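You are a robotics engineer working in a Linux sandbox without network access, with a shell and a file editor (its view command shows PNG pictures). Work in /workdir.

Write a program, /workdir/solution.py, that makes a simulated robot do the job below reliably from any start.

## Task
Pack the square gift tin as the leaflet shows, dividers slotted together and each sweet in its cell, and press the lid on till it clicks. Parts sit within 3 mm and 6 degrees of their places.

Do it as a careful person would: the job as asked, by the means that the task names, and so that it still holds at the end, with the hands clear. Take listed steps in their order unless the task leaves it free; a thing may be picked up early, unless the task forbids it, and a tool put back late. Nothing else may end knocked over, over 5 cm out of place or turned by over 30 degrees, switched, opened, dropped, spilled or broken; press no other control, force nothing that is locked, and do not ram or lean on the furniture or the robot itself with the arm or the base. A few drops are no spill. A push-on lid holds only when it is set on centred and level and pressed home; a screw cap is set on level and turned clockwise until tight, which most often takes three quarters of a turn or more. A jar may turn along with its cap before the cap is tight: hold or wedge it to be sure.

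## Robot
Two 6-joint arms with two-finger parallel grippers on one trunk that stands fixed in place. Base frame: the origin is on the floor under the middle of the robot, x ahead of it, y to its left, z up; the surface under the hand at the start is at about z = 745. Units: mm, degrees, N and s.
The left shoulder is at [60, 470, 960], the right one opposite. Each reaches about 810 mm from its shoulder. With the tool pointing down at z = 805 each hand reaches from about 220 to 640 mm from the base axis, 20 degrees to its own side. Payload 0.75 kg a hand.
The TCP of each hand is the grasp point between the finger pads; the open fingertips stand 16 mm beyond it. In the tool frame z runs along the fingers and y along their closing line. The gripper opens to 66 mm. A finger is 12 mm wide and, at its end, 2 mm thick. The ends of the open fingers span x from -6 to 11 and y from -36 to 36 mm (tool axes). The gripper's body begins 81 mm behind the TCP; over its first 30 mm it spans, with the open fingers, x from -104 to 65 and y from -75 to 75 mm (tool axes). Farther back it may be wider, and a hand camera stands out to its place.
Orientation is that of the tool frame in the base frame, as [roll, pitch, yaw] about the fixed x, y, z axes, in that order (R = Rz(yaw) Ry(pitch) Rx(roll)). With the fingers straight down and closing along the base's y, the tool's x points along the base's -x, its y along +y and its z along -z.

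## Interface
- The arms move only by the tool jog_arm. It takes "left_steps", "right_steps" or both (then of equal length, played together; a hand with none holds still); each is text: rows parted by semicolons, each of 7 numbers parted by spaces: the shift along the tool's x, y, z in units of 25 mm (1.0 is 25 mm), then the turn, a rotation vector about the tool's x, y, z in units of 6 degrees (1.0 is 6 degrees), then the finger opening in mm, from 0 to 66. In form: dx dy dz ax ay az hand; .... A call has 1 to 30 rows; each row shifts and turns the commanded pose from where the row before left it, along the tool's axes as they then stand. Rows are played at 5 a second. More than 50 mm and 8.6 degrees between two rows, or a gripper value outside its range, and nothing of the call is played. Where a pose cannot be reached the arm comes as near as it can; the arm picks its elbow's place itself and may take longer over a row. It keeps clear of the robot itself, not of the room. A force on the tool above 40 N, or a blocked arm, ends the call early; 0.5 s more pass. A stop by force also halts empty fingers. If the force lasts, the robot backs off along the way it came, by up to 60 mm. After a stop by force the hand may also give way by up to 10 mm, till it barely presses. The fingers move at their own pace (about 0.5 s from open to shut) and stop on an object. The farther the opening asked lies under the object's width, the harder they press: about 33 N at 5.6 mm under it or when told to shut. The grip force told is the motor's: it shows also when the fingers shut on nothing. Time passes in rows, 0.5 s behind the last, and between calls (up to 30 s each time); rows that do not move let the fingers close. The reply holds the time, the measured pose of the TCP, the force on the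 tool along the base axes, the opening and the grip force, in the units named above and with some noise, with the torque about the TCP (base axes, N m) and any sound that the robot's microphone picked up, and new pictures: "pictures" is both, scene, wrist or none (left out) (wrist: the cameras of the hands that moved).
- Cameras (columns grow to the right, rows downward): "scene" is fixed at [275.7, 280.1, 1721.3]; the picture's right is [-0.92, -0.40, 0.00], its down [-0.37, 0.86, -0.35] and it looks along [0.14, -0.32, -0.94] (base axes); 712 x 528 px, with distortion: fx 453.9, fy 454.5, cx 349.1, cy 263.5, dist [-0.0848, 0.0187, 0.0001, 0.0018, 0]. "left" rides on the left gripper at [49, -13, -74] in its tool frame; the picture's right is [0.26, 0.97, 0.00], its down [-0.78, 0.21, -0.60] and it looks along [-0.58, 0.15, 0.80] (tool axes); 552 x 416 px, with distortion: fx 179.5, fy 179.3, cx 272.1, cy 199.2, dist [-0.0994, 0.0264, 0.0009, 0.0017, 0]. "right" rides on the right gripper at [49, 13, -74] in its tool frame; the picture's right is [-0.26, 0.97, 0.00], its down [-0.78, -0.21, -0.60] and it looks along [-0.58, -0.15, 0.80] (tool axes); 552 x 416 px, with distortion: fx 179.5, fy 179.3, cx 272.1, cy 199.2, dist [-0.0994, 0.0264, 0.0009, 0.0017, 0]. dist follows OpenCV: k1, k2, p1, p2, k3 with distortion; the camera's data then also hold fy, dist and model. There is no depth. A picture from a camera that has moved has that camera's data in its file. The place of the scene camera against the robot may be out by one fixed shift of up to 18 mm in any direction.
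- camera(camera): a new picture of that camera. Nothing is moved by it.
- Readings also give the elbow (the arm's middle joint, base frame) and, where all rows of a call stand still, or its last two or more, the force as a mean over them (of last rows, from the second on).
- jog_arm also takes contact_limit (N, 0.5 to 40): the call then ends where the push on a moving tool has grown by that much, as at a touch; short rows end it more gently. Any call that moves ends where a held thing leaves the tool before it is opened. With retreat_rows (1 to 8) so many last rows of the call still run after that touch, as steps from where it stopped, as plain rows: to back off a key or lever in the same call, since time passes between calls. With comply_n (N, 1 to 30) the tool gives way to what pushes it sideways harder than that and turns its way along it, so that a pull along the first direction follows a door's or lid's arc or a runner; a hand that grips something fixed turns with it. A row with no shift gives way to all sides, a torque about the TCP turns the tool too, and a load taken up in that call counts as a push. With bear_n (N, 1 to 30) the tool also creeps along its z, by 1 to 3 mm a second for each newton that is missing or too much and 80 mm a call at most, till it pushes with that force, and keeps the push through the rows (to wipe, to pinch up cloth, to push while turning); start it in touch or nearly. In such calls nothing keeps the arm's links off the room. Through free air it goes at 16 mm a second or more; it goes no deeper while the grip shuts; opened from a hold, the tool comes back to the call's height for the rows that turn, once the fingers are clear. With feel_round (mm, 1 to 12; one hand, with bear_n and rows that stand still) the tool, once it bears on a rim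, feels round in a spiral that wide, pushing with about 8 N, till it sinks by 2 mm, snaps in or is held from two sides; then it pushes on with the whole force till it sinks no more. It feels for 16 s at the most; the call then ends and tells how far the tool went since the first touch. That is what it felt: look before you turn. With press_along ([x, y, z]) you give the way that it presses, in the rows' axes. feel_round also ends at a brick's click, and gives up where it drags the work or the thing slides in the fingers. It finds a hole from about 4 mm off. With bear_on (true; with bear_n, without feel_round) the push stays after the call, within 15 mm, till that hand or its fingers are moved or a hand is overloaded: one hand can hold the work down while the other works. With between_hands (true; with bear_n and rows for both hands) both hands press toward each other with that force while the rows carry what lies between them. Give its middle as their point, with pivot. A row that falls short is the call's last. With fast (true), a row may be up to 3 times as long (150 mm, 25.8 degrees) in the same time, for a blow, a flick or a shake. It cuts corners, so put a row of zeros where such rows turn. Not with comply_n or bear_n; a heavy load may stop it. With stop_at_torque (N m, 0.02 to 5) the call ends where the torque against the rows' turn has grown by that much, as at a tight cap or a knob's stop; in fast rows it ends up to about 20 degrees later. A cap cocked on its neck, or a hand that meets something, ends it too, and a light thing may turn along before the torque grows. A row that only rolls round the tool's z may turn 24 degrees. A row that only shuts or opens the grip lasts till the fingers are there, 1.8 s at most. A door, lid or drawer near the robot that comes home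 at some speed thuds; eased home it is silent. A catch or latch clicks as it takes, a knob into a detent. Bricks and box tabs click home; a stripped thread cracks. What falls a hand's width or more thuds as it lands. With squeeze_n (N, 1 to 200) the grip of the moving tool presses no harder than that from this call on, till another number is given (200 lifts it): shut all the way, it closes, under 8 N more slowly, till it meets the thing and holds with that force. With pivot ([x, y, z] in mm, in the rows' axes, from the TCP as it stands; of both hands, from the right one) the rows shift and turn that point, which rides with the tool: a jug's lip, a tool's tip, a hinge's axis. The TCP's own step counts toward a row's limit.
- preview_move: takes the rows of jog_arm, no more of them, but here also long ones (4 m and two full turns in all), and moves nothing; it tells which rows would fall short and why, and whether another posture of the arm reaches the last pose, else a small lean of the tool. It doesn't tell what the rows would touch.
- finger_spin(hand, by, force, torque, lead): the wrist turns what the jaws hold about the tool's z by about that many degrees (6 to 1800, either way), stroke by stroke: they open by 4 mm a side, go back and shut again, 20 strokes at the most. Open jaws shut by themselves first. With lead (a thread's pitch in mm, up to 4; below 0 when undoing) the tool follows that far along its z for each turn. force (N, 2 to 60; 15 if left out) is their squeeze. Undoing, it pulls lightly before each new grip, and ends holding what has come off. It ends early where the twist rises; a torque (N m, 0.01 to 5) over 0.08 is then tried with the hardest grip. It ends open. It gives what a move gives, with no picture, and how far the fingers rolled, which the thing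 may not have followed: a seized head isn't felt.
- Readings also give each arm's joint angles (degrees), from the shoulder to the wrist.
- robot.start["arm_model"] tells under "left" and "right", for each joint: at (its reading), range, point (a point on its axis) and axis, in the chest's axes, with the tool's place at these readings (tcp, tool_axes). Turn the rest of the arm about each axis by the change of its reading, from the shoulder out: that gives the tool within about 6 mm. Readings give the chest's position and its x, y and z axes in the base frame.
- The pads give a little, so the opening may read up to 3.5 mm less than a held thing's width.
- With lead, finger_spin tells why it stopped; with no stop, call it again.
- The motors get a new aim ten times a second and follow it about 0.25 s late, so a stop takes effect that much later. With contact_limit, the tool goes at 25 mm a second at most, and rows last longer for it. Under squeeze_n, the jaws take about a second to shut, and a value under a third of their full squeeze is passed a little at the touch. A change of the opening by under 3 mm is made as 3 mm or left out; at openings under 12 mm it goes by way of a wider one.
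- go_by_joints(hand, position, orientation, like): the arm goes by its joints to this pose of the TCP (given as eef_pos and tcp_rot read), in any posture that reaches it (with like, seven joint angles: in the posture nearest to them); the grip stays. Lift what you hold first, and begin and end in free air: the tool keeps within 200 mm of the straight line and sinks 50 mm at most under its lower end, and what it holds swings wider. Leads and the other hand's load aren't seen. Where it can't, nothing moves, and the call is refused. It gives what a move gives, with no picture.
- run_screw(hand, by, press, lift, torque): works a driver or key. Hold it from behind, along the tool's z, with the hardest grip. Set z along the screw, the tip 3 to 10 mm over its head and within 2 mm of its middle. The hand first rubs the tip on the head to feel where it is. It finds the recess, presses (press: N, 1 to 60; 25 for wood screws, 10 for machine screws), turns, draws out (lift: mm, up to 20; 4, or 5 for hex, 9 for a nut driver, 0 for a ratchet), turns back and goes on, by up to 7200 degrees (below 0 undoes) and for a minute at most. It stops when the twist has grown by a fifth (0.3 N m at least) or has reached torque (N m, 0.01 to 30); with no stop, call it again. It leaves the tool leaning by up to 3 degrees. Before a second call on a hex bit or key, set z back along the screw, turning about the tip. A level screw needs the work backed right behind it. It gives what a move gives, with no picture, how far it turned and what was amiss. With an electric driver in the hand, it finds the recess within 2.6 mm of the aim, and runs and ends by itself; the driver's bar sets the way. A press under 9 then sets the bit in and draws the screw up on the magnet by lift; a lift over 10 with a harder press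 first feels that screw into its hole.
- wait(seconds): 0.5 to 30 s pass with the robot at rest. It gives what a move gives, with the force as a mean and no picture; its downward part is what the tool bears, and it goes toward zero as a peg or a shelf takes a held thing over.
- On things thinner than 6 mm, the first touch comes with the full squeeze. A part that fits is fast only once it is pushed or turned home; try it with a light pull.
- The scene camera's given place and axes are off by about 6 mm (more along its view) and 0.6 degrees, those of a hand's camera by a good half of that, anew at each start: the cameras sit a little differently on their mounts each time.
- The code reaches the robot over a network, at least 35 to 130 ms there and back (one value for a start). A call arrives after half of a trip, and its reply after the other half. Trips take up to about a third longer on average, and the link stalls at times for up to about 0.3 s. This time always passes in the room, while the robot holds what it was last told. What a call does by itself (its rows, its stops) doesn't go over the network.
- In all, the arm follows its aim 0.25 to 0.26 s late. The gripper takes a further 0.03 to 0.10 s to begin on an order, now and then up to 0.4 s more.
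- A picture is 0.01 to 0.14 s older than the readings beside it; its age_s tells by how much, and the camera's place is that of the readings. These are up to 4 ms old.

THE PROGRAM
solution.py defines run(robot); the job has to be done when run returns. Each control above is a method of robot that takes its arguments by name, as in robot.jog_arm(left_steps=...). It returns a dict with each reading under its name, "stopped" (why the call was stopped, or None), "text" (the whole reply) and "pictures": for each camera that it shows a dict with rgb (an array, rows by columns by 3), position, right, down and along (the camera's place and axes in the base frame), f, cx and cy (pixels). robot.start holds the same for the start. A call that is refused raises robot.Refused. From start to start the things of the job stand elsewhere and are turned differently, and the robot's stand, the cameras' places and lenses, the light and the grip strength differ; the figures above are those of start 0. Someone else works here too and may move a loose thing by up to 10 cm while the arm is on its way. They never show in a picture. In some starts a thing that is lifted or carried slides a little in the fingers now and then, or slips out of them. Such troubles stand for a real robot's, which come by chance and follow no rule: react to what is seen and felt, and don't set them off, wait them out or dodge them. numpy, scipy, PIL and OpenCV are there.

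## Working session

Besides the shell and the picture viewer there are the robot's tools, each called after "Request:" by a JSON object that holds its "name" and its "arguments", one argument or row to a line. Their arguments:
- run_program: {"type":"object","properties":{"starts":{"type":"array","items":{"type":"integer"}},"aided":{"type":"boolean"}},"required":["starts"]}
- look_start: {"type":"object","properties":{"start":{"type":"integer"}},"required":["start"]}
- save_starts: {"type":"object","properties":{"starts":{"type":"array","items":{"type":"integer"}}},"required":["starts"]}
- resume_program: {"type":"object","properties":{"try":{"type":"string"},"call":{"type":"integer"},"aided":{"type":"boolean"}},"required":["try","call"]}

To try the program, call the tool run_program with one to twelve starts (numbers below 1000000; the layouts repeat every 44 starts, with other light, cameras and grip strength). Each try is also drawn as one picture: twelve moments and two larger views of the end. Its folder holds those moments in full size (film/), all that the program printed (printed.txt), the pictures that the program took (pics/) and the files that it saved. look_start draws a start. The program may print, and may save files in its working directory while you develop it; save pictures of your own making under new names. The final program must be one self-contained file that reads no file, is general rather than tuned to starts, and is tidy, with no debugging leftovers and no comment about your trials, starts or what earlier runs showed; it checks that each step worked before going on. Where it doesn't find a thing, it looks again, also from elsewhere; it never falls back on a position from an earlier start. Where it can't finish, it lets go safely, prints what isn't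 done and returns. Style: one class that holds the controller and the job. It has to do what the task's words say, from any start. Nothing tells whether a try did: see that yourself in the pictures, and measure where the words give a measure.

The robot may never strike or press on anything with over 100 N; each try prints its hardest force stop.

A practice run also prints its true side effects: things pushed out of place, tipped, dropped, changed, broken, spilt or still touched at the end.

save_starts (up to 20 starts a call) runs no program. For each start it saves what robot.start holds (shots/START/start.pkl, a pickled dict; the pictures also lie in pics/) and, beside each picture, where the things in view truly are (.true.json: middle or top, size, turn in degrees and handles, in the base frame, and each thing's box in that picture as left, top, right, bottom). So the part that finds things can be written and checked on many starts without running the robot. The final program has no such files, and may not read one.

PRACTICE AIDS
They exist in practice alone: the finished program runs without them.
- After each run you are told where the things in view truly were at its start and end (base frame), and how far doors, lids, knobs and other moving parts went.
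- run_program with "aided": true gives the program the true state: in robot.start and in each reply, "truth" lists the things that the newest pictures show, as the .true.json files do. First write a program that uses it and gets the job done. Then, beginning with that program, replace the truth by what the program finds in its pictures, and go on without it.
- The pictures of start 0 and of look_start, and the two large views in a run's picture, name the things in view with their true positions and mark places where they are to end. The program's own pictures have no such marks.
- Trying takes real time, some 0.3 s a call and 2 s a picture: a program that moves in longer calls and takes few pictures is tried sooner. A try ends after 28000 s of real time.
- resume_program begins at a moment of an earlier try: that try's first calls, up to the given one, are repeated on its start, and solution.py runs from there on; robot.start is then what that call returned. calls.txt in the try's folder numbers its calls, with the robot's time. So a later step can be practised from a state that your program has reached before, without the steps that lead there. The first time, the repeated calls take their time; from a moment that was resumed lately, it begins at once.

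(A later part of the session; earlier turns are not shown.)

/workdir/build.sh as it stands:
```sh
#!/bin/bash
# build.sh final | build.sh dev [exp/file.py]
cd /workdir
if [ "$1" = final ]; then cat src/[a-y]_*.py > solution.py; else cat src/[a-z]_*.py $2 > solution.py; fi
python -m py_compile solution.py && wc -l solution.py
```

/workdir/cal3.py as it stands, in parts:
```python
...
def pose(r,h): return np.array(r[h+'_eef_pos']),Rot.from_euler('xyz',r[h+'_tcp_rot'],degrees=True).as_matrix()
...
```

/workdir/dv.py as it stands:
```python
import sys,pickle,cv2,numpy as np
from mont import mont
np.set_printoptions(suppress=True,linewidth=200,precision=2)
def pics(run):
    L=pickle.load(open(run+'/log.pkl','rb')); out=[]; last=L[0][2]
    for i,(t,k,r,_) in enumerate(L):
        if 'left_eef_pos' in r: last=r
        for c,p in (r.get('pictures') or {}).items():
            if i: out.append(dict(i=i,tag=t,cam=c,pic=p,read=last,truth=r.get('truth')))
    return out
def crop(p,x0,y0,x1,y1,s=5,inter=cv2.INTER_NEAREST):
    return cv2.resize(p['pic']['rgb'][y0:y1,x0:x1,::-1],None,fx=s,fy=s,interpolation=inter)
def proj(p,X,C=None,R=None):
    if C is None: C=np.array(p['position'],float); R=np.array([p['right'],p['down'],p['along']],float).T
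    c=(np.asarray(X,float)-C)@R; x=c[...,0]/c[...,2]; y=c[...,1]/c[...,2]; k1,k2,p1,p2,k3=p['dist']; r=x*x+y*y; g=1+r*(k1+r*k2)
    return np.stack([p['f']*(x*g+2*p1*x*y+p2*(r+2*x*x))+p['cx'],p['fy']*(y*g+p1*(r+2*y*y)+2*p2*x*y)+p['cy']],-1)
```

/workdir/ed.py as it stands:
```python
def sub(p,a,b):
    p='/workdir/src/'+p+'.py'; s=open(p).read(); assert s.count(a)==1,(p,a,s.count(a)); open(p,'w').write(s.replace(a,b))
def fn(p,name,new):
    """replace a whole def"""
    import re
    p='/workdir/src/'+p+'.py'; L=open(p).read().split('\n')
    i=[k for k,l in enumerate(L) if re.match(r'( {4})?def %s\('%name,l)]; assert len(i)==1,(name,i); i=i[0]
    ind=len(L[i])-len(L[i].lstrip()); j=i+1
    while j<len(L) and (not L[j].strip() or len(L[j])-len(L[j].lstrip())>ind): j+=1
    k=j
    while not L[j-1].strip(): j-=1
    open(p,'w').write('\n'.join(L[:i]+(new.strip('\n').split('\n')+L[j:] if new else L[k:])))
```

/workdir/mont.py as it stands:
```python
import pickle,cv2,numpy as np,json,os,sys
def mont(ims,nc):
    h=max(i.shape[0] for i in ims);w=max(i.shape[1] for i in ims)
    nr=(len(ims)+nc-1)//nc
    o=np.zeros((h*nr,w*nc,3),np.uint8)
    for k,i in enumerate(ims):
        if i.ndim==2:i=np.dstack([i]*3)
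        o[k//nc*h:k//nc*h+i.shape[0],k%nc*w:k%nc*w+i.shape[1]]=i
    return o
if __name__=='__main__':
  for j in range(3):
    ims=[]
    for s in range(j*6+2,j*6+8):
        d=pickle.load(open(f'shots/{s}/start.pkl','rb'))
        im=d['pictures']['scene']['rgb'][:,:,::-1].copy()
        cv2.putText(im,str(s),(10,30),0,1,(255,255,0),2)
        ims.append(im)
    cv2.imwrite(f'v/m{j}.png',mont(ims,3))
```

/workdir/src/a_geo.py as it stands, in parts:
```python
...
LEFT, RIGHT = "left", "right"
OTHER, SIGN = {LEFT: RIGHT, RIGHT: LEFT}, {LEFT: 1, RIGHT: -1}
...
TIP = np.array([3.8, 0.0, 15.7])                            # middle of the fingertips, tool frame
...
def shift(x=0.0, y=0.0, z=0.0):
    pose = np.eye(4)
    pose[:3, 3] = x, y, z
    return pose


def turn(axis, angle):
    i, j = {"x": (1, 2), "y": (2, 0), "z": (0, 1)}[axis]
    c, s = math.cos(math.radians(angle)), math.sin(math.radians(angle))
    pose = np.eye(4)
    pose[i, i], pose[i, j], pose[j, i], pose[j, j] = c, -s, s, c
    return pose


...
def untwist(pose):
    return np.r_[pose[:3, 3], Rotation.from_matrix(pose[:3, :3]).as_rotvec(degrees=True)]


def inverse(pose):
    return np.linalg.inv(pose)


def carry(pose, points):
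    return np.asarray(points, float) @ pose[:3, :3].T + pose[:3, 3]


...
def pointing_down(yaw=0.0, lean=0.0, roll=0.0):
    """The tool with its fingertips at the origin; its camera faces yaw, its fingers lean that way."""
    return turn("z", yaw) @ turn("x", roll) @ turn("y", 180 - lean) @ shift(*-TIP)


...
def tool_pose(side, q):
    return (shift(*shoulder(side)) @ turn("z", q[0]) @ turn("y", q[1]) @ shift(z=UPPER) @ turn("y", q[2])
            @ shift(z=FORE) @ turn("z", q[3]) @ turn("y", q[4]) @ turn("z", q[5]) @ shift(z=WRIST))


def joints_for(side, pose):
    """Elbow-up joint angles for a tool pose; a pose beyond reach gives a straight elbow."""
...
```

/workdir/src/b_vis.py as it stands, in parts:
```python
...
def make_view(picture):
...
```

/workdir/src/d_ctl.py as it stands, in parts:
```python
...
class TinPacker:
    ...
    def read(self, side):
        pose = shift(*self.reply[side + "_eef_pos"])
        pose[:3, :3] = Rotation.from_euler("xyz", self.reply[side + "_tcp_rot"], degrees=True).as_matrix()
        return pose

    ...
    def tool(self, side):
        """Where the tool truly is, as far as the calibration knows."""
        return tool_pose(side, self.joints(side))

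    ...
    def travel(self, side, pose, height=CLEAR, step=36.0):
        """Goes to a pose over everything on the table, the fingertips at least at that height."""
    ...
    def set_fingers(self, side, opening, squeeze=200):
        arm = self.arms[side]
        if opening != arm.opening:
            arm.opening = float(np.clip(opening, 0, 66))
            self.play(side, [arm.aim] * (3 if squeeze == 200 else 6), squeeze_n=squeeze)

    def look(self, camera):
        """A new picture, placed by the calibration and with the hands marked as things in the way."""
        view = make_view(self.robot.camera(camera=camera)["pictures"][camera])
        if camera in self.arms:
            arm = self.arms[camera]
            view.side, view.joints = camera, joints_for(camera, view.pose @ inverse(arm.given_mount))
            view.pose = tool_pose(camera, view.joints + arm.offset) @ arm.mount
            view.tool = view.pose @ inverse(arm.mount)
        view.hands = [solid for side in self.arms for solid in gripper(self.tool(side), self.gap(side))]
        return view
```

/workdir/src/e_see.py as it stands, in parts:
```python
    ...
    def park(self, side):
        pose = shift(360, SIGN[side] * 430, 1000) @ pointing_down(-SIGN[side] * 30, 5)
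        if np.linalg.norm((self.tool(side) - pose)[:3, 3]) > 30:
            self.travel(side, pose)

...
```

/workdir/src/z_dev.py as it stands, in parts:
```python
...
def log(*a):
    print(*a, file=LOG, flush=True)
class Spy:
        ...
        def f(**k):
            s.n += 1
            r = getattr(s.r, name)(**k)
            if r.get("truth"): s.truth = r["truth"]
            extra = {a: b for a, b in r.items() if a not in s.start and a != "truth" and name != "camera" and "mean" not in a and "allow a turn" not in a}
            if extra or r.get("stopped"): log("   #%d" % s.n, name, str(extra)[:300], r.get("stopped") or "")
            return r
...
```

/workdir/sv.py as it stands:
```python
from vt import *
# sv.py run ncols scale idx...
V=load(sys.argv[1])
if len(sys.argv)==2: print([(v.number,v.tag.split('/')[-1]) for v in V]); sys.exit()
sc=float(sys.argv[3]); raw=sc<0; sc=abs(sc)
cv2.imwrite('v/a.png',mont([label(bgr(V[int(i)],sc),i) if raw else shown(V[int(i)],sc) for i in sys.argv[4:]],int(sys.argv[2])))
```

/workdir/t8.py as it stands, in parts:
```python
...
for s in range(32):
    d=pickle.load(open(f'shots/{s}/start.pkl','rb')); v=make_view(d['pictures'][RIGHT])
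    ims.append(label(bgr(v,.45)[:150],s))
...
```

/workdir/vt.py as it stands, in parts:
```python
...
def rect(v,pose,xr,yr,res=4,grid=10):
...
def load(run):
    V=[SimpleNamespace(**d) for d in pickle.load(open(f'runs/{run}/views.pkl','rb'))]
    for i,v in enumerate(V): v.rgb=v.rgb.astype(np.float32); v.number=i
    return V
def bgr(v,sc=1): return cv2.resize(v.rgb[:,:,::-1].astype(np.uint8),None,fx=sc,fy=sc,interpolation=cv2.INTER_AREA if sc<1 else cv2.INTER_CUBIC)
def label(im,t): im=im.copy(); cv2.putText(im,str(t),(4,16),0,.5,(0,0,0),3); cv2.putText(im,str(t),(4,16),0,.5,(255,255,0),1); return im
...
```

```bash
cd /workdir && cat > t9.py <<'E'
from vt import *
np.set_printoptions(suppress=True,linewidth=200,precision=2)
V=load('013_start0'); P=pickle.load(open('runs/013_start0/plays.pkl','rb'))
for v in V:
    p=[x for x in P if x['side']==v.side and x['n']<v.call][-1]
    print(v.number,v.call,p['n'],v.side,p['q1'],v.joints-p['q1'],carry(tool_pose(v.side,v.joints),TIP)-carry(tool_pose(v.side,p['q1']),TIP))
E
python t9.py; python sv.py 013_start0 2 1.6 12 13 16 17
```

```text
0 7 6 left [-27.83  20.72 110.97 -10.61  39.29  50.9 ] [-0.22  0.11 -0.23  0.23  0.15 -0.34] [ 0.17 -1.21  0.22]
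1 10 9 left [-27.58  27.63 113.25 -13.8   30.76  55.16] [-0.19  0.   -0.14  0.19  0.02 -0.17] [ 0.37 -1.14  0.46]
2 17 16 left [-52.93  69.75  25.64  -7.56  76.27  49.6 ] [-0.1   0.44 -0.89  0.1   0.41 -0.14] [ 0.05 -1.35  0.12]
3 18 14 right [ 31.     9.05 121.12  35.95  32.18  37.54] [-0.14 -0.06 -0.02  0.06  0.08 -0.1 ] [ 0.46 -0.48  0.46]
4 21 20 left [-51.38  65.99  34.83 -12.5   68.04  53.5 ] [-0.1   0.43 -0.9   0.11  0.47 -0.14] [ 0.14 -1.5   0.25]
5 22 14 right [ 31.     9.05 121.12  35.95  32.18  37.54] [-0.15 -0.07  0.03  0.09  0.05 -0.12] [ 0.37 -0.59  0.36]
6 27 26 left [-51.37  66.87  37.09 -12.43  64.86  54.1 ] [-0.09  0.4  -0.84  0.11  0.45 -0.13] [ 0.13 -1.46  0.19]
7 28 14 right [ 31.     9.05 121.12  35.95  32.18  37.54] [-0.14 -0.12  0.09  0.1   0.   -0.1 ] [ 0.2  -0.7   0.38]
8 34 33 left [-52.98  71.99  27.63  -7.55  71.89  49.88] [-0.15  0.57 -1.22  0.18  0.67 -0.17] [-0.02 -1.65  0.37]
9 35 14 right [ 31.     9.05 121.12  35.95  32.18  37.54] [-0.16 -0.16  0.11  0.12 -0.01 -0.11] [ 0.24 -0.8   0.5 ]
10 37 36 left [-53.02  74.35  25.97  -7.82  71.46  50.31] [-0.14  0.47 -0.99  0.12  0.56 -0.15] [-0.4  -1.44  0.21]
11 38 14 right [ 31.     9.05 121.12  35.95  32.18  37.54] [-0.16 -0.18  0.11  0.11 -0.01 -0.1 ] [ 0.25 -0.79  0.6 ]
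12 40 39 left [-53.14  76.94  24.45  -8.17  69.93  51.12] [-0.12  0.66 -1.37  0.11  0.7  -0.17] [ 0.   -1.83  0.2 ]
13 41 14 right [ 31.     9.05 121.12  35.95  32.18  37.54] [-0.16 -0.18  0.12  0.13 -0.02 -0.11] [ 0.26 -0.78  0.61]
14 43 42 left [-53.11  77.97  22.52  -8.51  69.98  51.41] [-0.12  0.65 -1.3   0.13  0.62 -0.22] [-0.02 -1.66 -0.08]
15 44 14 right [ 31.     9.05 121.12  35.95  32.18  37.54] [-0.16 -0.18  0.12  0.13 -0.03 -0.11] [ 0.28 -0.78  0.62]
16 48 47 left [-53.18  75.74  15.33  -8.29  78.06  50.21] [-0.15  1.21 -2.58  0.18  1.33 -0.29] [ 0.06 -1.94  0.86]
17 49 14 right [ 31.     9.05 121.12  35.95  32.18  37.54] [-0.18 -0.21  0.13  0.14 -0.02 -0.12] [ 0.3  -0.87  0.73]
```

View /workdir/v/a.png

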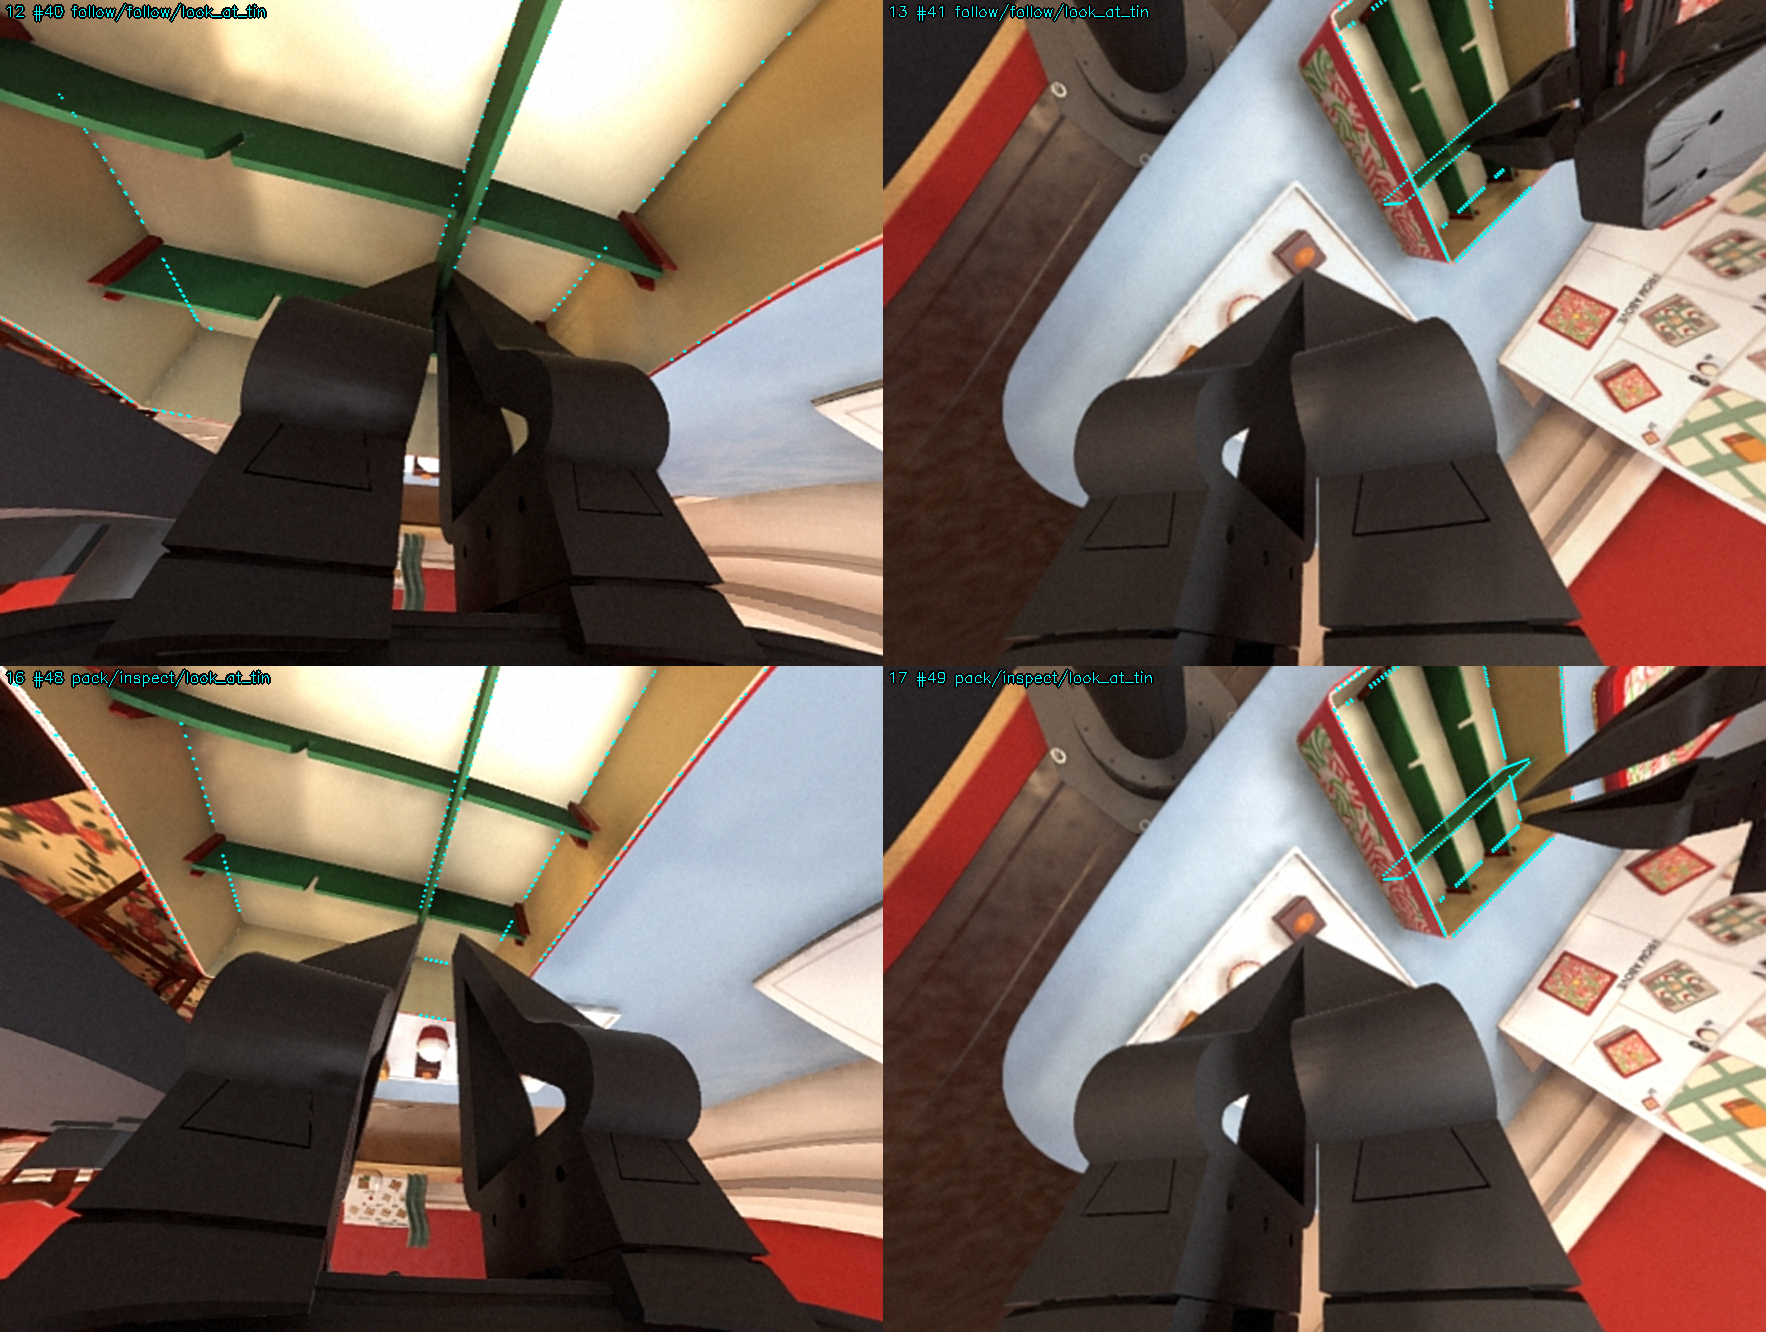

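```bash
cd /workdir && cat dv.py | head -40; cat > t9.py <<'E'
from vt import *
np.set_printoptions(suppress=True,linewidth=200,precision=2)
for run in ('006_start31',):
  for e in pics('runs/'+run):
    h=e['cam']
    if h=='scene': continue
    v=make_view(e['pic']); r=e['read']; T=shift(*r[h+'_eef_pos']); T[:3,:3]=Rotation.from_euler('xyz',r[h+'_tcp_rot'],degrees=True).as_matrix()
    print(h[0],r['time'],untwist(inverse(T)@v.pose),r.get('chest position'),e['pic'].get('age_s'))
S=pickle.load(open('runs/011_start0/snap185.pkl','rb'))
for h in (LEFT,RIGHT): print(untwist(S['arms'][h].given_mount))
E
python t9.py | awk 'NR%3==0 || /^\[/'; ls runs/013_start0/pics | head -5; cat runs/013_start0/pics/$(ls runs/013_start0/pics | grep json | head -1) | tr -d ' \n' | cut -c1-900
```

```text
import sys,pickle,cv2,numpy as np
from mont import mont
np.set_printoptions(suppress=True,linewidth=200,precision=2)
def pics(run):
    L=pickle.load(open(run+'/log.pkl','rb')); out=[]; last=L[0][2]
    for i,(t,k,r,_) in enumerate(L):
        if 'left_eef_pos' in r: last=r
        for c,p in (r.get('pictures') or {}).items():
            if i: out.append(dict(i=i,tag=t,cam=c,pic=p,read=last,truth=r.get('truth')))
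    return out
def crop(p,x0,y0,x1,y1,s=5,inter=cv2.INTER_NEAREST):
    return cv2.resize(p['pic']['rgb'][y0:y1,x0:x1,::-1],None,fx=s,fy=s,interpolation=inter)
def proj(p,X,C=None,R=None):
    if C is None: C=np.array(p['position'],float); R=np.array([p['right'],p['down'],p['along']],float).T
    c=(np.asarray(X,float)-C)@R; x=c[...,0]/c[...,2]; y=c[...,1]/c[...,2]; k1,k2,p1,p2,k3=p['dist']; r=x*x+y*y; g=1+r*(k1+r*k2)
    return np.stack([p['f']*(x*g+2*p1*x*y+p2*(r+2*x*x))+p['cx'],p['fy']*(y*g+p1*(r+2*y*y)+2*p2*x*y)+p['cy']],-1)
l 16.3 [ 49.74 -13.62 -73.5  -31.2  -24.01  72.42] [-0.0, -0.2, 959.9] 0.025
l 21.3 [ 49.21 -12.27 -73.22 -31.28 -23.85  72.26] [-0.0, -0.2, 959.9] 0.055
l 27.2 [ 49.53 -12.27 -73.54 -31.2  -24.04  72.42] [-0.0, -0.2, 959.9] 0.044
l 33.0 [ 49.   -11.4  -72.75 -31.21 -24.03  72.44] [-0.0, -0.2, 959.9] 0.033
l 38.1 [ 48.18 -11.87 -72.97 -31.13 -23.99  72.41] [-0.0, -0.2, 959.9] 0.03
l 41.7 [ 48.04 -11.59 -72.84 -31.17 -23.9   72.42] [-0.0, -0.2, 959.9] 0.024
l 47.1 [ 47.46 -12.36 -72.8  -31.11 -24.07  72.43] [-0.0, -0.2, 959.9] 0.045
l 51.8 [ 47.36 -12.76 -73.52 -31.15 -23.97  72.44] [-0.0, -0.2, 959.9] 0.031
l 58.1 [ 49.11 -11.83 -72.61 -31.26 -24.04  72.47] [-0.0, -0.2, 959.9] 0.054
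l 60.8 [ 49.16 -11.8  -72.78 -31.21 -24.02  72.36] [-0.0, -0.2, 959.9] 0.05
l 63.3 [ 48.63 -11.75 -72.84 -31.25 -24.01  72.36] [-0.0, -0.2, 959.9] 0.031
l 65.9 [ 48.67 -11.77 -72.79 -31.19 -24.07  72.4 ] [-0.0, -0.2, 959.9] 0.027
l 68.4 [ 48.84 -12.21 -72.94 -31.21 -23.97  72.39] [-0.0, -0.2, 959.9] 0.052
l 75.5 [ 48.98 -14.3  -73.32 -31.11 -23.8   72.72] [-0.0, -0.2, 959.9] 0.026
l 82.3 [ 48.37 -11.9  -72.99 -31.2  -24.07  72.36] [-0.0, -0.2, 959.9] 0.047
l 86.0 [ 48.33 -11.32 -72.69 -31.24 -24.04  72.42] [-0.0, -0.2, 959.9] 0.055
l 94.7 [ 49.78 -12.53 -73.21 -31.22 -23.94  72.31] [-0.0, -0.2, 959.9] 0.033
l 101.0 [ 47.46 -12.38 -73.15 -31.13 -23.96  72.38] [-0.0, -0.2, 959.9] 0.056
r 117.2 [ 48.15  12.93 -74.08 -25.64 -33.33 100.73] [-0.0, -0.2, 959.9] 0.049
r 124.2 [ 47.93  12.29 -74.54 -25.63 -33.37 100.73] [-0.0, -0.2, 959.9] 0.047
r 128.6 [ 48.25  12.26 -74.23 -25.61 -33.24 100.73] [-0.0, -0.2, 959.9] 0.046
r 134.0 [ 48.    13.03 -73.6  -25.69 -33.28 100.8 ] [-0.0, -0.2, 959.9] 0.054
r 139.0 [ 48.25  13.69 -74.25 -25.65 -33.44 100.75] [-0.0, -0.2, 959.9] 0.041
r 143.1 [ 48.52  13.51 -74.61 -25.61 -33.45 100.78] [-0.0, -0.2, 959.9] 0.049
r 147.0 [ 48.49  13.57 -74.1  -25.92 -33.56 100.65] [-0.0, -0.2, 959.9] 0.044
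r 151.6 [ 49.49  12.73 -74.   -25.8  -33.19 100.67] [-0.0, -0.2, 959.9] 0.05
r 158.2 [ 47.57  13.48 -74.55 -25.82 -33.35 100.68] [-0.0, -0.2, 959.9] 0.027
r 160.9 [ 48.19  13.57 -74.33 -25.7  -33.38 100.7 ] [-0.0, -0.2, 959.9] 0.029
r 163.4 [ 47.9   13.35 -74.43 -25.77 -33.41 100.74] [-0.0, -0.2, 959.9] 0.034
r 165.9 [ 47.9   13.32 -74.44 -25.68 -33.42 100.8 ] [-0.0, -0.2, 959.9] 0.023
r 168.7 [ 48.26  13.76 -74.26 -25.61 -33.38 100.74] [-0.0, -0.2, 959.9] 0.039
r 175.1 [ 47.86  12.9  -73.89 -25.66 -33.4  100.72] [-0.0, -0.2, 959.9] 0.048
r 179.5 [ 48.15  12.32 -74.69 -25.55 -33.32 100.72] [-0.0, -0.2, 959.9] 0.021
r 184.1 [ 48.46  13.67 -74.51 -25.64 -33.37 100.83] [-0.0, -0.2, 959.9] 0.05
r 190.4 [ 48.93  12.95 -74.21 -25.95 -33.34 100.66] [-0.0, -0.2, 959.9] 0.05
[ 49.36 -13.74 -72.57 -31.22 -24.04  72.42]
[ 48.97  11.82 -74.21 -25.77 -33.42 100.83]
219_right.json
219_right.png
220_left.json
220_left.png
221_right.json
{"position":[244.6,-254.3,972.3],"right":[0.695,0.5891,0.4123],"down":[0.4899,-0.8076,0.3281],"along":[0.5263,-0.026,-0.8499],"f":179.5,"cx":272.1,"cy":199.2,"fy":179.3,"dist":[-0.0994,0.0264,0.0009,0.0017,0],"model":"radial","age_s":0.026}
```

```bash
cd /workdir && cat > t9.py <<'E'
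from vt import *
for run in ('006_start31','006_start16','006_start4'):
  for h in (LEFT,RIGHT):
    A=[];B=[]
    for e in pics('runs/'+run):
        if e['cam']!=h: continue
        v=make_view(e['pic']); r=e['read']; R=Rotation.from_euler('xyz',r[h+'_tcp_rot'],degrees=True).as_matrix()
        A.append(np.c_[R,np.eye(3)]); B.append(v.pose[:3,3]-r[h+'_eef_pos'])
    A=np.concatenate(A);B=np.concatenate(B); x=np.linalg.lstsq(A,B,rcond=None)[0]; res=(B-A@x).reshape(-1,3)
    print(run,h,x,res.std(0),np.abs(res).max(0))
L=pickle.load(open('runs/006_start31/log.pkl','rb'))
print([k for k in L[0][2]]); print([(t,k,list(r)) for t,k,r,_ in L if 'camera' in str(k)][:1])
print(L[0][2]['arm_model']['left'])
E
python t9.py
```

```text
006_start31 left [ 48.59 -12.92 -73.89   0.4    1.09  -0.98] [0.2  0.19 0.25] [0.54 0.49 0.61]
006_start31 right [ 48.54  12.9  -73.74  -0.02   0.66   0.57] [0.26 0.17 0.23] [0.67 0.41 0.89]
006_start16 left [ 48.64 -12.87 -73.77  -0.57   0.79  -0.78] [0.3  0.26 0.37] [0.83 0.58 1.71]
006_start16 right [ 48.53  12.88 -73.72  -0.54   0.39   0.62] [0.28 0.26 0.27] [0.57 0.67 0.86]
006_start4 left [ 48.59 -12.89 -73.73  -0.23   1.28  -1.  ] [0.26 0.23 0.3 ] [0.54 0.64 0.7 ]
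006_start4 right [ 48.59  12.82 -73.44  -0.54   0.79   0.97] [0.27 0.23 0.25] [0.7  0.54 0.96]
['stopped', 'text', 'time', 'left_eef_pos', 'left_tcp_rot', 'left_wrist_force', 'left_wrist_torque', 'left_finger_gap', 'left_grip_force', 'left_joint angles', 'left_elbow', 'right_eef_pos', 'right_tcp_rot', 'right_wrist_force', 'right_wrist_torque', 'right_finger_gap', 'right_grip_force', 'right_joint angles', 'right_elbow', 'chest position', 'chest axes', 'truth', 'pictures', 'arm_model']
[('scene', {'camera': 'scene'}, ['stopped', 'text', 'taken', 'truth', 'pictures'])]
{'at': [60.25, 14.13, 0.0, 68.24, 0.04, 98.56, 60.05], 'range': [[-175.0, 175.0], [-104.0, 70.0], [0.0, 0.0], [2.0, 178.0], [-175.0, 175.0], [-105.0, 126.0], [-175.0, 175.0]], 'point': [[60.0, 470.0, -48.0], [60.0, 470.0, 0.0], [60.0, 470.0, 0.0], [125.0, 356.3, 276.4], [223.4, 184.2, 303.0], [272.5, 98.1, 316.2], [271.6, 99.6, 211.5]], 'axis': [[0.0, 0.0, -1.0], [0.8682, 0.4962, 0.0], [0.0, 0.0, 0.0], [0.8682, 0.4962, 0.0], [-0.4918, 0.8605, -0.1328], [0.8682, 0.4962, -0.0006], [0.0086, -0.0138, 0.9999]], 'slides': [False, False, False, False, False, False, False], 'tcp': [270.9, 100.9, 116.5], 'tool_axes': [[-1.0, 0.0028, 0.0078], [0.0029, 0.9999, 0.0138], [-0.0078, 0.0138, -0.9999]]}
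```

```bash
cd /workdir && cat > t9.py <<'E'
from vt import *
for run in ('006_start31','006_start16','006_start4'):
  for h in (LEFT,RIGHT):
    A=[];B=[];X=[]
    sg=-SIGN[h]
    for e in pics('runs/'+run):
        if e['cam']!=h: continue
        v=make_view(e['pic']); r=e['read']; R=Rotation.from_euler('xyz',r[h+'_tcp_rot'],degrees=True).as_matrix()
        q=np.array(r[h+'_joint angles'])[[0,1,3,4,5,6]]*[sg,1,1,sg,1,sg]; T=tool_pose(h,q)
        A.append(r[h+'_eef_pos']-T[:3,3]); B.append(v.pose[:3,3]-R@(48.6,12.9*sg,-73.75)-T[:3,3]); X.append(np.r_[r['time'],T[:3,3]])
    A,B,X=map(np.array,(A,B,X)); print(run,h,'read',A.mean(0),A.std(0),'cam',B.mean(0),B.std(0))
    if run=='006_start16' and h==LEFT: print(np.c_[X,B-A][::2].round(1))
E
python t9.py
```

```text
006_start31 left read [ 28.27 -28.21 -42.36] [8.66 5.44 9.84] cam [ 28.67 -27.12 -43.19] [8.63 5.39 9.85]
006_start31 right read [ 26.67  26.79 -44.67] [9.2  4.9  6.95] cam [ 26.67  27.47 -44.1 ] [9.15 4.9  6.92]
006_start16 left read [ 28.07 -26.91 -42.41] [ 9.99  7.34 10.92] cam [ 27.5  -26.1  -43.17] [10.    7.33 10.91]
[[ 14.4 377.9  67.8 887.4  -0.7   0.7  -0.6]
 [ 18.4 358.2  68.1 939.8  -0.8   0.6  -0.5]
 [ 21.4 380.9  23.8 897.4  -0.1   0.2  -0.5]
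 [ 24.6 428.9  66.1 961.2  -0.6   0.7  -1. ]
 [ 27.9 360.5  42.6 886.2  -1.1   1.3  -1.4]
 [ 30.6 375.7  19.3 890.8  -0.7   1.2  -1.1]
 [ 35.2 386.5  75.2 898.8  -0.7   0.5  -0.5]
 [ 38.8 424.4  85.9 907.3  -0.3   1.2  -0.9]
 [ 43.4 390.1  82.5 921.5  -0.8   1.4  -0.6]
 [ 45.9 365.8  61.3 934.5  -0.8   0.5  -0.2]
 [ 48.9 377.6  84.5 900.6  -0.7   0.9  -0.5]
 [ 53.  382.2  62.4 954.7  -0.3   0.8  -0.4]
 [ 56.4 435.7  68.4 898.1  -1.1   0.6  -0.5]
 [ 61.8 431.5  50.1 942.1  -0.8   1.1  -1.6]
 [ 63.8 395.1  45.9 905.2  -0.6   0.6  -0.9]
 [ 65.7 380.1  45.5 889.5  -0.3   0.8  -0.8]
 [ 67.8 376.1  44.5 887.3  -0.4   0.9  -0.8]
 [ 69.6 389.7  47.4 891.8   0.1   0.7  -0.8]
 [ 71.4 404.7  48.1 900.1  -0.3   1.   -0.6]
 [ 73.2 411.2  47.  909.9  -1.    0.6  -1.1]
 [ 75.  395.4  45.5 902.1  -0.9   0.9  -0.8]
 [ 83.5 293.  306.4 917.8  -0.4   0.6  -0.6]
 [ 87.2 275.2 274.4 904.5  -0.4   0.5  -0.7]
 [ 91.4 292.2 289.4 864.9   0.1   0.4  -0.6]
 [ 95.7 314.3 285.2 885.2  -0.5   1.2  -0.8]
 [104.8 512.  377.3 890.3  -0.7   1.1  -1.2]
 [109.1 526.5 404.3 928.2   0.1   0.8  -0.6]]
006_start16 right read [ 28.66  27.54 -42.53] [10.32  3.67  8.41] cam [ 28.15  27.93 -41.94] [10.34  3.63  8.41]
006_start4 left read [ 29.83 -26.95 -42.51] [8.22 6.95 6.8 ] cam [ 29.61 -25.67 -43.52] [8.2  6.87 6.74]
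006_start4 right read [ 23.89  25.66 -47.08] [9.06 4.52 5.84] cam [ 23.42  26.45 -46.41] [9.04 4.43 5.82]
```

```bash
cd /workdir && sed -i 's/\*\[sg,1,1,sg,1,sg\]; T=/*[sg,1,1,sg,1,sg]+[0,11.31,-11.31,0,0,0]; T=/; s/^    if run.*//' t9.py && python t9.py; grep -n "def fk" -A14 exp/base.py
```

```text
006_start31 left read [-0.15  0.18  0.25] [0.24 0.27 0.32] cam [ 0.25  1.26 -0.59] [0.29 0.31 0.39]
006_start31 right read [-0.09 -0.16  0.39] [0.28 0.25 0.35] cam [-0.09  0.52  0.95] [0.38 0.28 0.37]
006_start16 left read [-0.15  0.2   0.31] [0.3  0.28 0.37] cam [-0.72  1.01 -0.45] [0.39 0.34 0.4 ]
006_start16 right read [-0.13 -0.18  0.38] [0.28 0.26 0.3 ] cam [-0.63  0.22  0.97] [0.36 0.32 0.42]
006_start4 left read [-0.15  0.18  0.31] [0.26 0.3  0.32] cam [-0.37  1.46 -0.7 ] [0.33 0.37 0.44]
006_start4 right read [-0.18 -0.08  0.39] [0.31 0.26 0.32] cam [-0.65  0.71  1.06] [0.33 0.34 0.35]
55:def fk(h,q):
56-    s=SG[h]; A=Rz(s*q[0]); F=A@Ry(q[1]+q[2]); R=F@Rz(s*q[3])@Ry(q[4])@Rz(s*q[5])
57-    return np.array([60,-s*470,960.])+L1*(A@Ry(q[1]+A1))[:,2]+L2*F[:,2]+L3*R[:,2],R
58-def ik(h,p,R):
59-    s=SG[h]; w=np.array(p)-L3*R[:,2]-[60,-s*470,960.]
60-    a=np.degrees(np.arctan2(w[1],w[0])); d=np.linalg.norm(w)
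61-    e=np.arccos(np.clip((d*d-L1*L1-L2*L2)/2/L1/L2,-1,1))
62-    u=np.degrees(np.arctan2(np.hypot(w[0],w[1]),w[2])-np.arctan2(L2*np.sin(e),L1+L2*np.cos(e)))
63-    M=(Rz(a)@Ry(u+np.degrees(e))).T@R
64-    return np.array([s*a,u-A1,np.degrees(e)+A1,s*np.degrees(np.arctan2(M[1,2],M[0,2])),np.degrees(np.arccos(M[2,2])),s*np.degrees(np.arctan2(M[2,1],-M[2,0]))])
65-def reach(h,p,R): return np.linalg.norm(np.array(p)-L3*R[:,2]-[60,-SG[h]*470,960.])
66-def goq(b,h,q,tag='',grip=None,hold=0,quiet=True,step=40):
67-    if grip is not None:b.grip[h]=grip
68-    q0=ik(h,*b.cmd[h]); n=1
69-    while True:
```

```bash
cd /workdir; ls v/ runs/ | tr '\n' ' '; ls exp; ls runs/00[1-4]*/pics | head -80 | tr '\n' ' '
```

```text
runs/: 002_start1 004_start0 005_start0 006_start16 006_start31 006_start4 007_start1 008_start1 008_start11 008_start13 008_start15 008_start18 008_start19 008_start2 008_start20 008_start26 008_start27 008_start30 008_start6 009_start0 009_start11 009_start18 010_start0 011_start0 012_start1 012_start11 012_start6 013_start0  v/: a.png b.png m0.png m1.png m2.png base.py
e1.py
e2.py
e3.py
e4.py
e5.py
e6.py
fric.py
resume.py
runs/002_start1/pics: 000_left.json 000_left.png 000_right.json 000_right.png 000_scene.json 000_scene.png  runs/004_start0/pics: 000_left.json 000_left.png 000_right.json 000_right.png 000_scene.json 000_scene.png 005_left.json 005_left.png 042_left.json 042_left.png 044_left.json 044_left.png 046_left.json 046_left.png 049_left.json 049_left.png 051_left.json 051_left.png 053_left.json 053_left.png 055_left.json 055_left.png 059_left.json 059_left.png 061_left.json 061_left.png 063_left.json 063_left.png 065_left.json 065_left.png 068_left.json 068_left.png 071_right.json 071_right.png 074_right.json 074_right.png 076_scene.json 076_scene.png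 
```

```bash
cd /workdir && python - <<'E'
from vt import *
import glob
F=sorted(glob.glob('runs/004_start0/pics/0[4-7]*.png'))+sorted(glob.glob('runs/005_start0/pics/*.png'))[3:]
cv2.imwrite('v/a.png',mont([label(cv2.resize(cv2.imread(f),(220,166),interpolation=cv2.INTER_AREA),f[7]+f[-13:-4]) for f in F],8))
E
```

```text
(no output)
```

View /workdir/v/a.png

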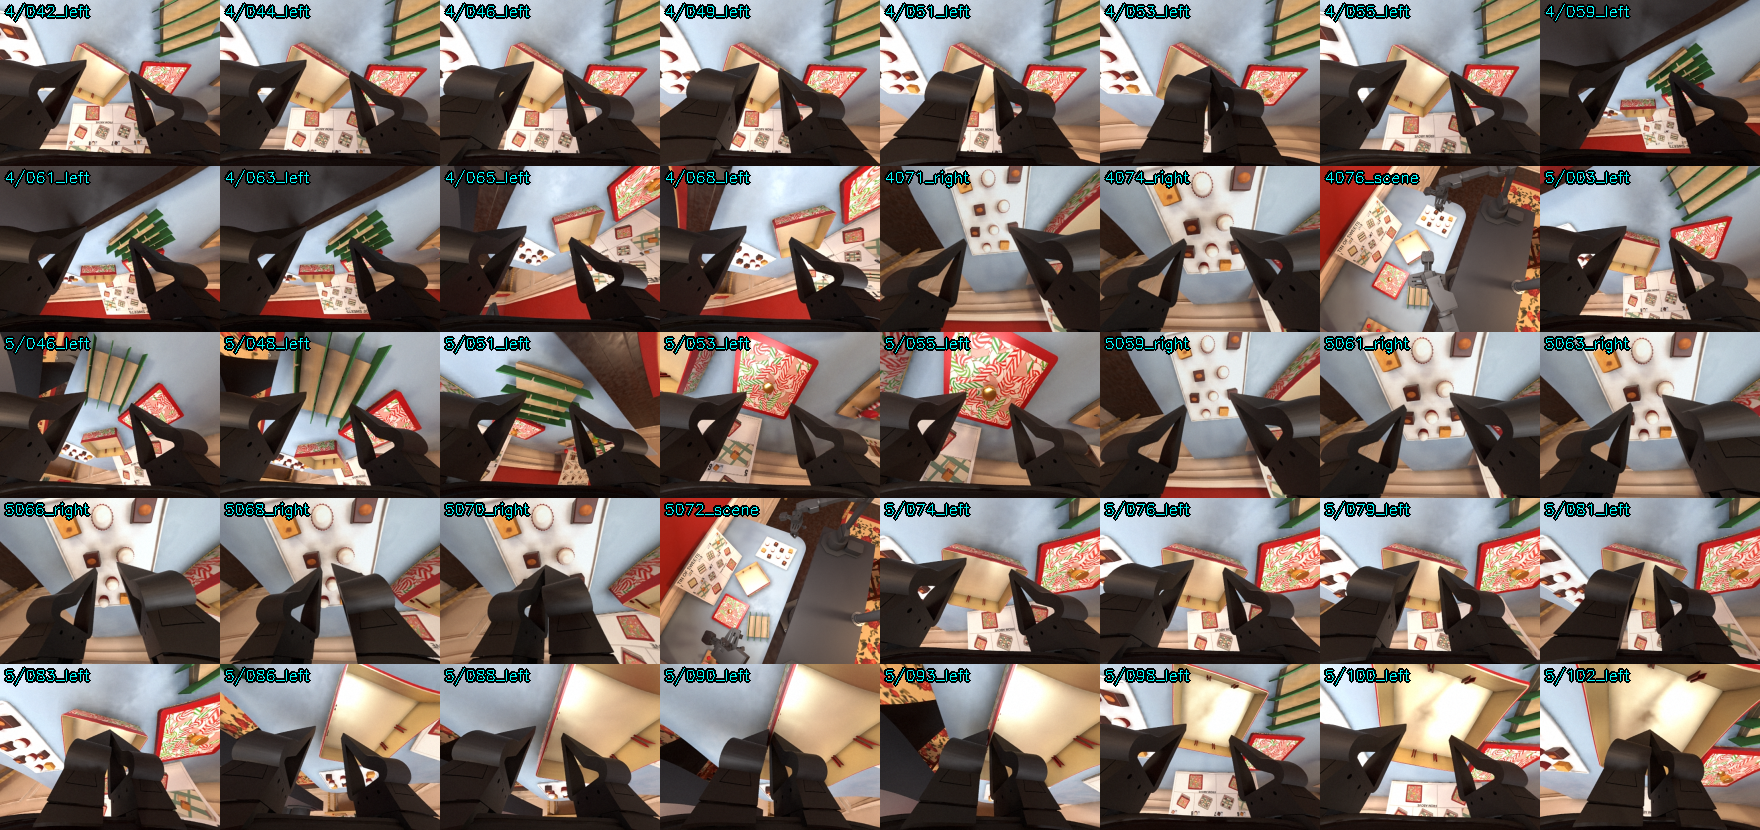

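```bash
cd /workdir && python - <<'E'
from ed import *
sub('d_ctl','''            arm = self.arms[camera]
            view.side, view.joints = camera, joints_for(camera, view.pose @ inverse(arm.given_mount))
            view.pose = tool_pose(camera, view.joints + arm.offset) @ arm.mount
            view.tool = view.pose @ inverse(arm.mount)
''','''            view.side, view.joints, view.tool = camera, joints_for(camera, self.read(camera)), self.tool(camera)
            view.pose = view.tool @ self.arms[camera].mount
''')
from vt import *
ims=[]
for s in (0,1,6,11,15,2,10,21):
    st=pickle.load(open(f'shots/{s}/start.pkl','rb')); v=make_view(st['pictures']['scene'])
    im=rect(v,shift(0,0,745)@turn('z',-90),(-400,400),(500,1150),0.55,0)
    for x in range(500,1150,100): cv2.putText(im,str(x),(0,int((1150-x)*.55)),0,.35,(0,255,0))
    ims.append(label(im,s))
cv2.imwrite('v/a.png',mont(ims,4))
E
```

```text
(no output)
```

View /workdir/v/a.png

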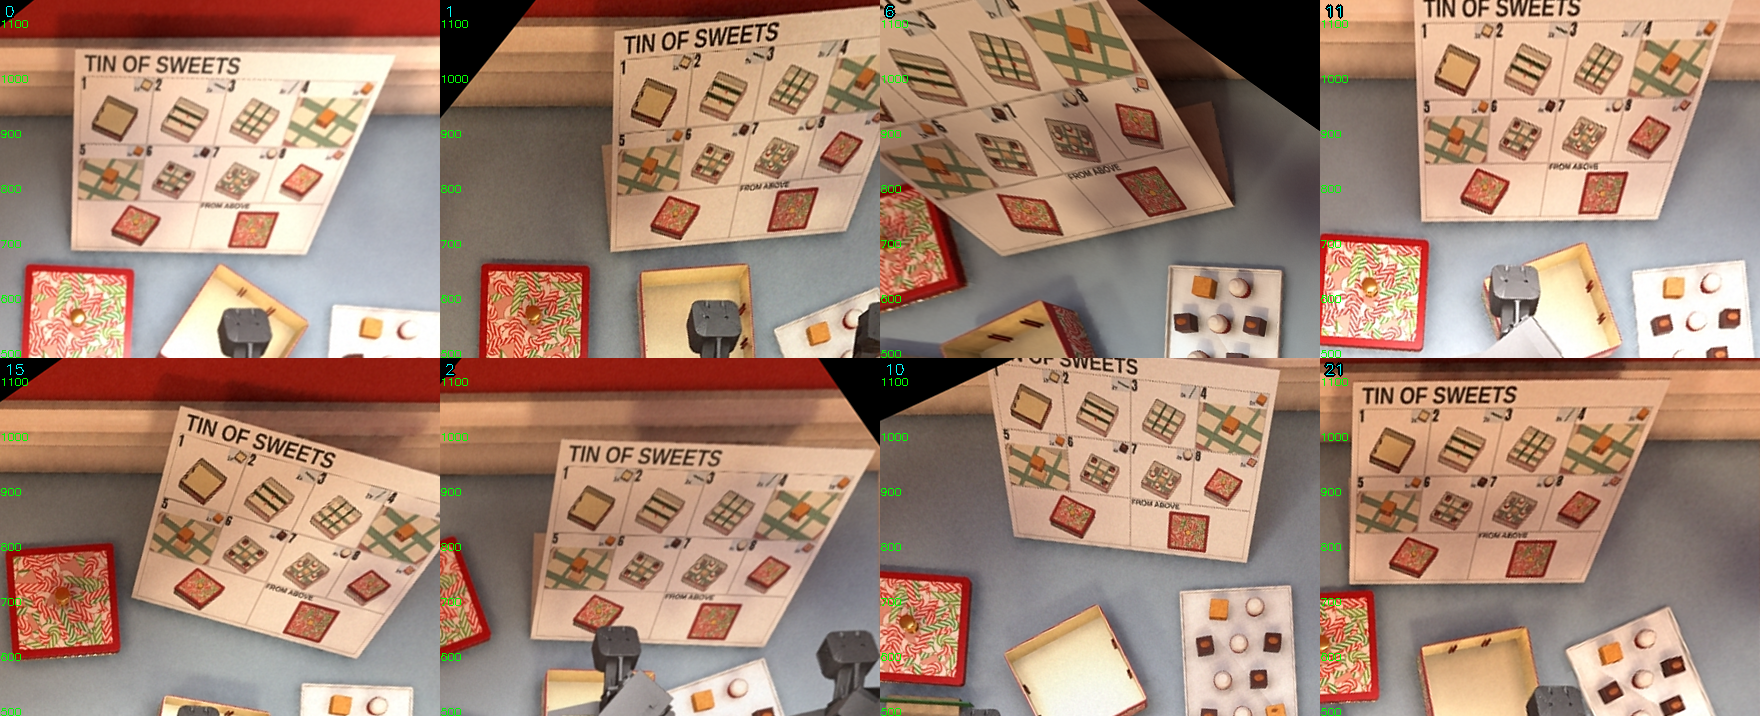

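```bash
cd /workdir && cat > exp/leaf.py <<'E'
def main(j):
    for side in (LEFT, RIGHT): j.park(side)
    j.set_fingers(RIGHT, 66)
    for (x, y, z, lean) in ((690, -80, 900, 50), (725, -70, 880, 52), (745, -60, 872, 54), (735, -160, 875, 52), (750, -260, 880, 52), (760, -260, 960, 62), (750, -160, 965, 66), (735, -80, 960, 66), (700, 10, 890, 60)):
        try:
            j.travel(RIGHT, shift(x, y, z) @ pointing_down(18, lean)); j.look(RIGHT)
        except Exception as e: print(e)
E
./build.sh dev exp/leaf.py
```

```text
1353 solution.py
```

Request:
{"name": "run_program", "arguments": {
  "starts": [1],
  "aided": true
}}

```text
start 1: the program ran to its end; ended at 22 s after 18 calls; force stops 0; side effects: none; picture: runs/014_start1/film.png
truly, at the start (base frame, mm): 
truly, at the end (base frame, mm): 
the right arm does not reach that far
the right arm does not reach that far
the right arm does not reach that far
calls 18 sim 22 real 18
```

```bash
cd /workdir && python - <<'E'
from vt import *
V=load('014_start1')
cv2.imwrite('v/a.png',mont([label(bgr(v,1.7)[:420][::-1,::-1].copy(),v.number) for v in V],2))
E
```

```text
(no output)
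```

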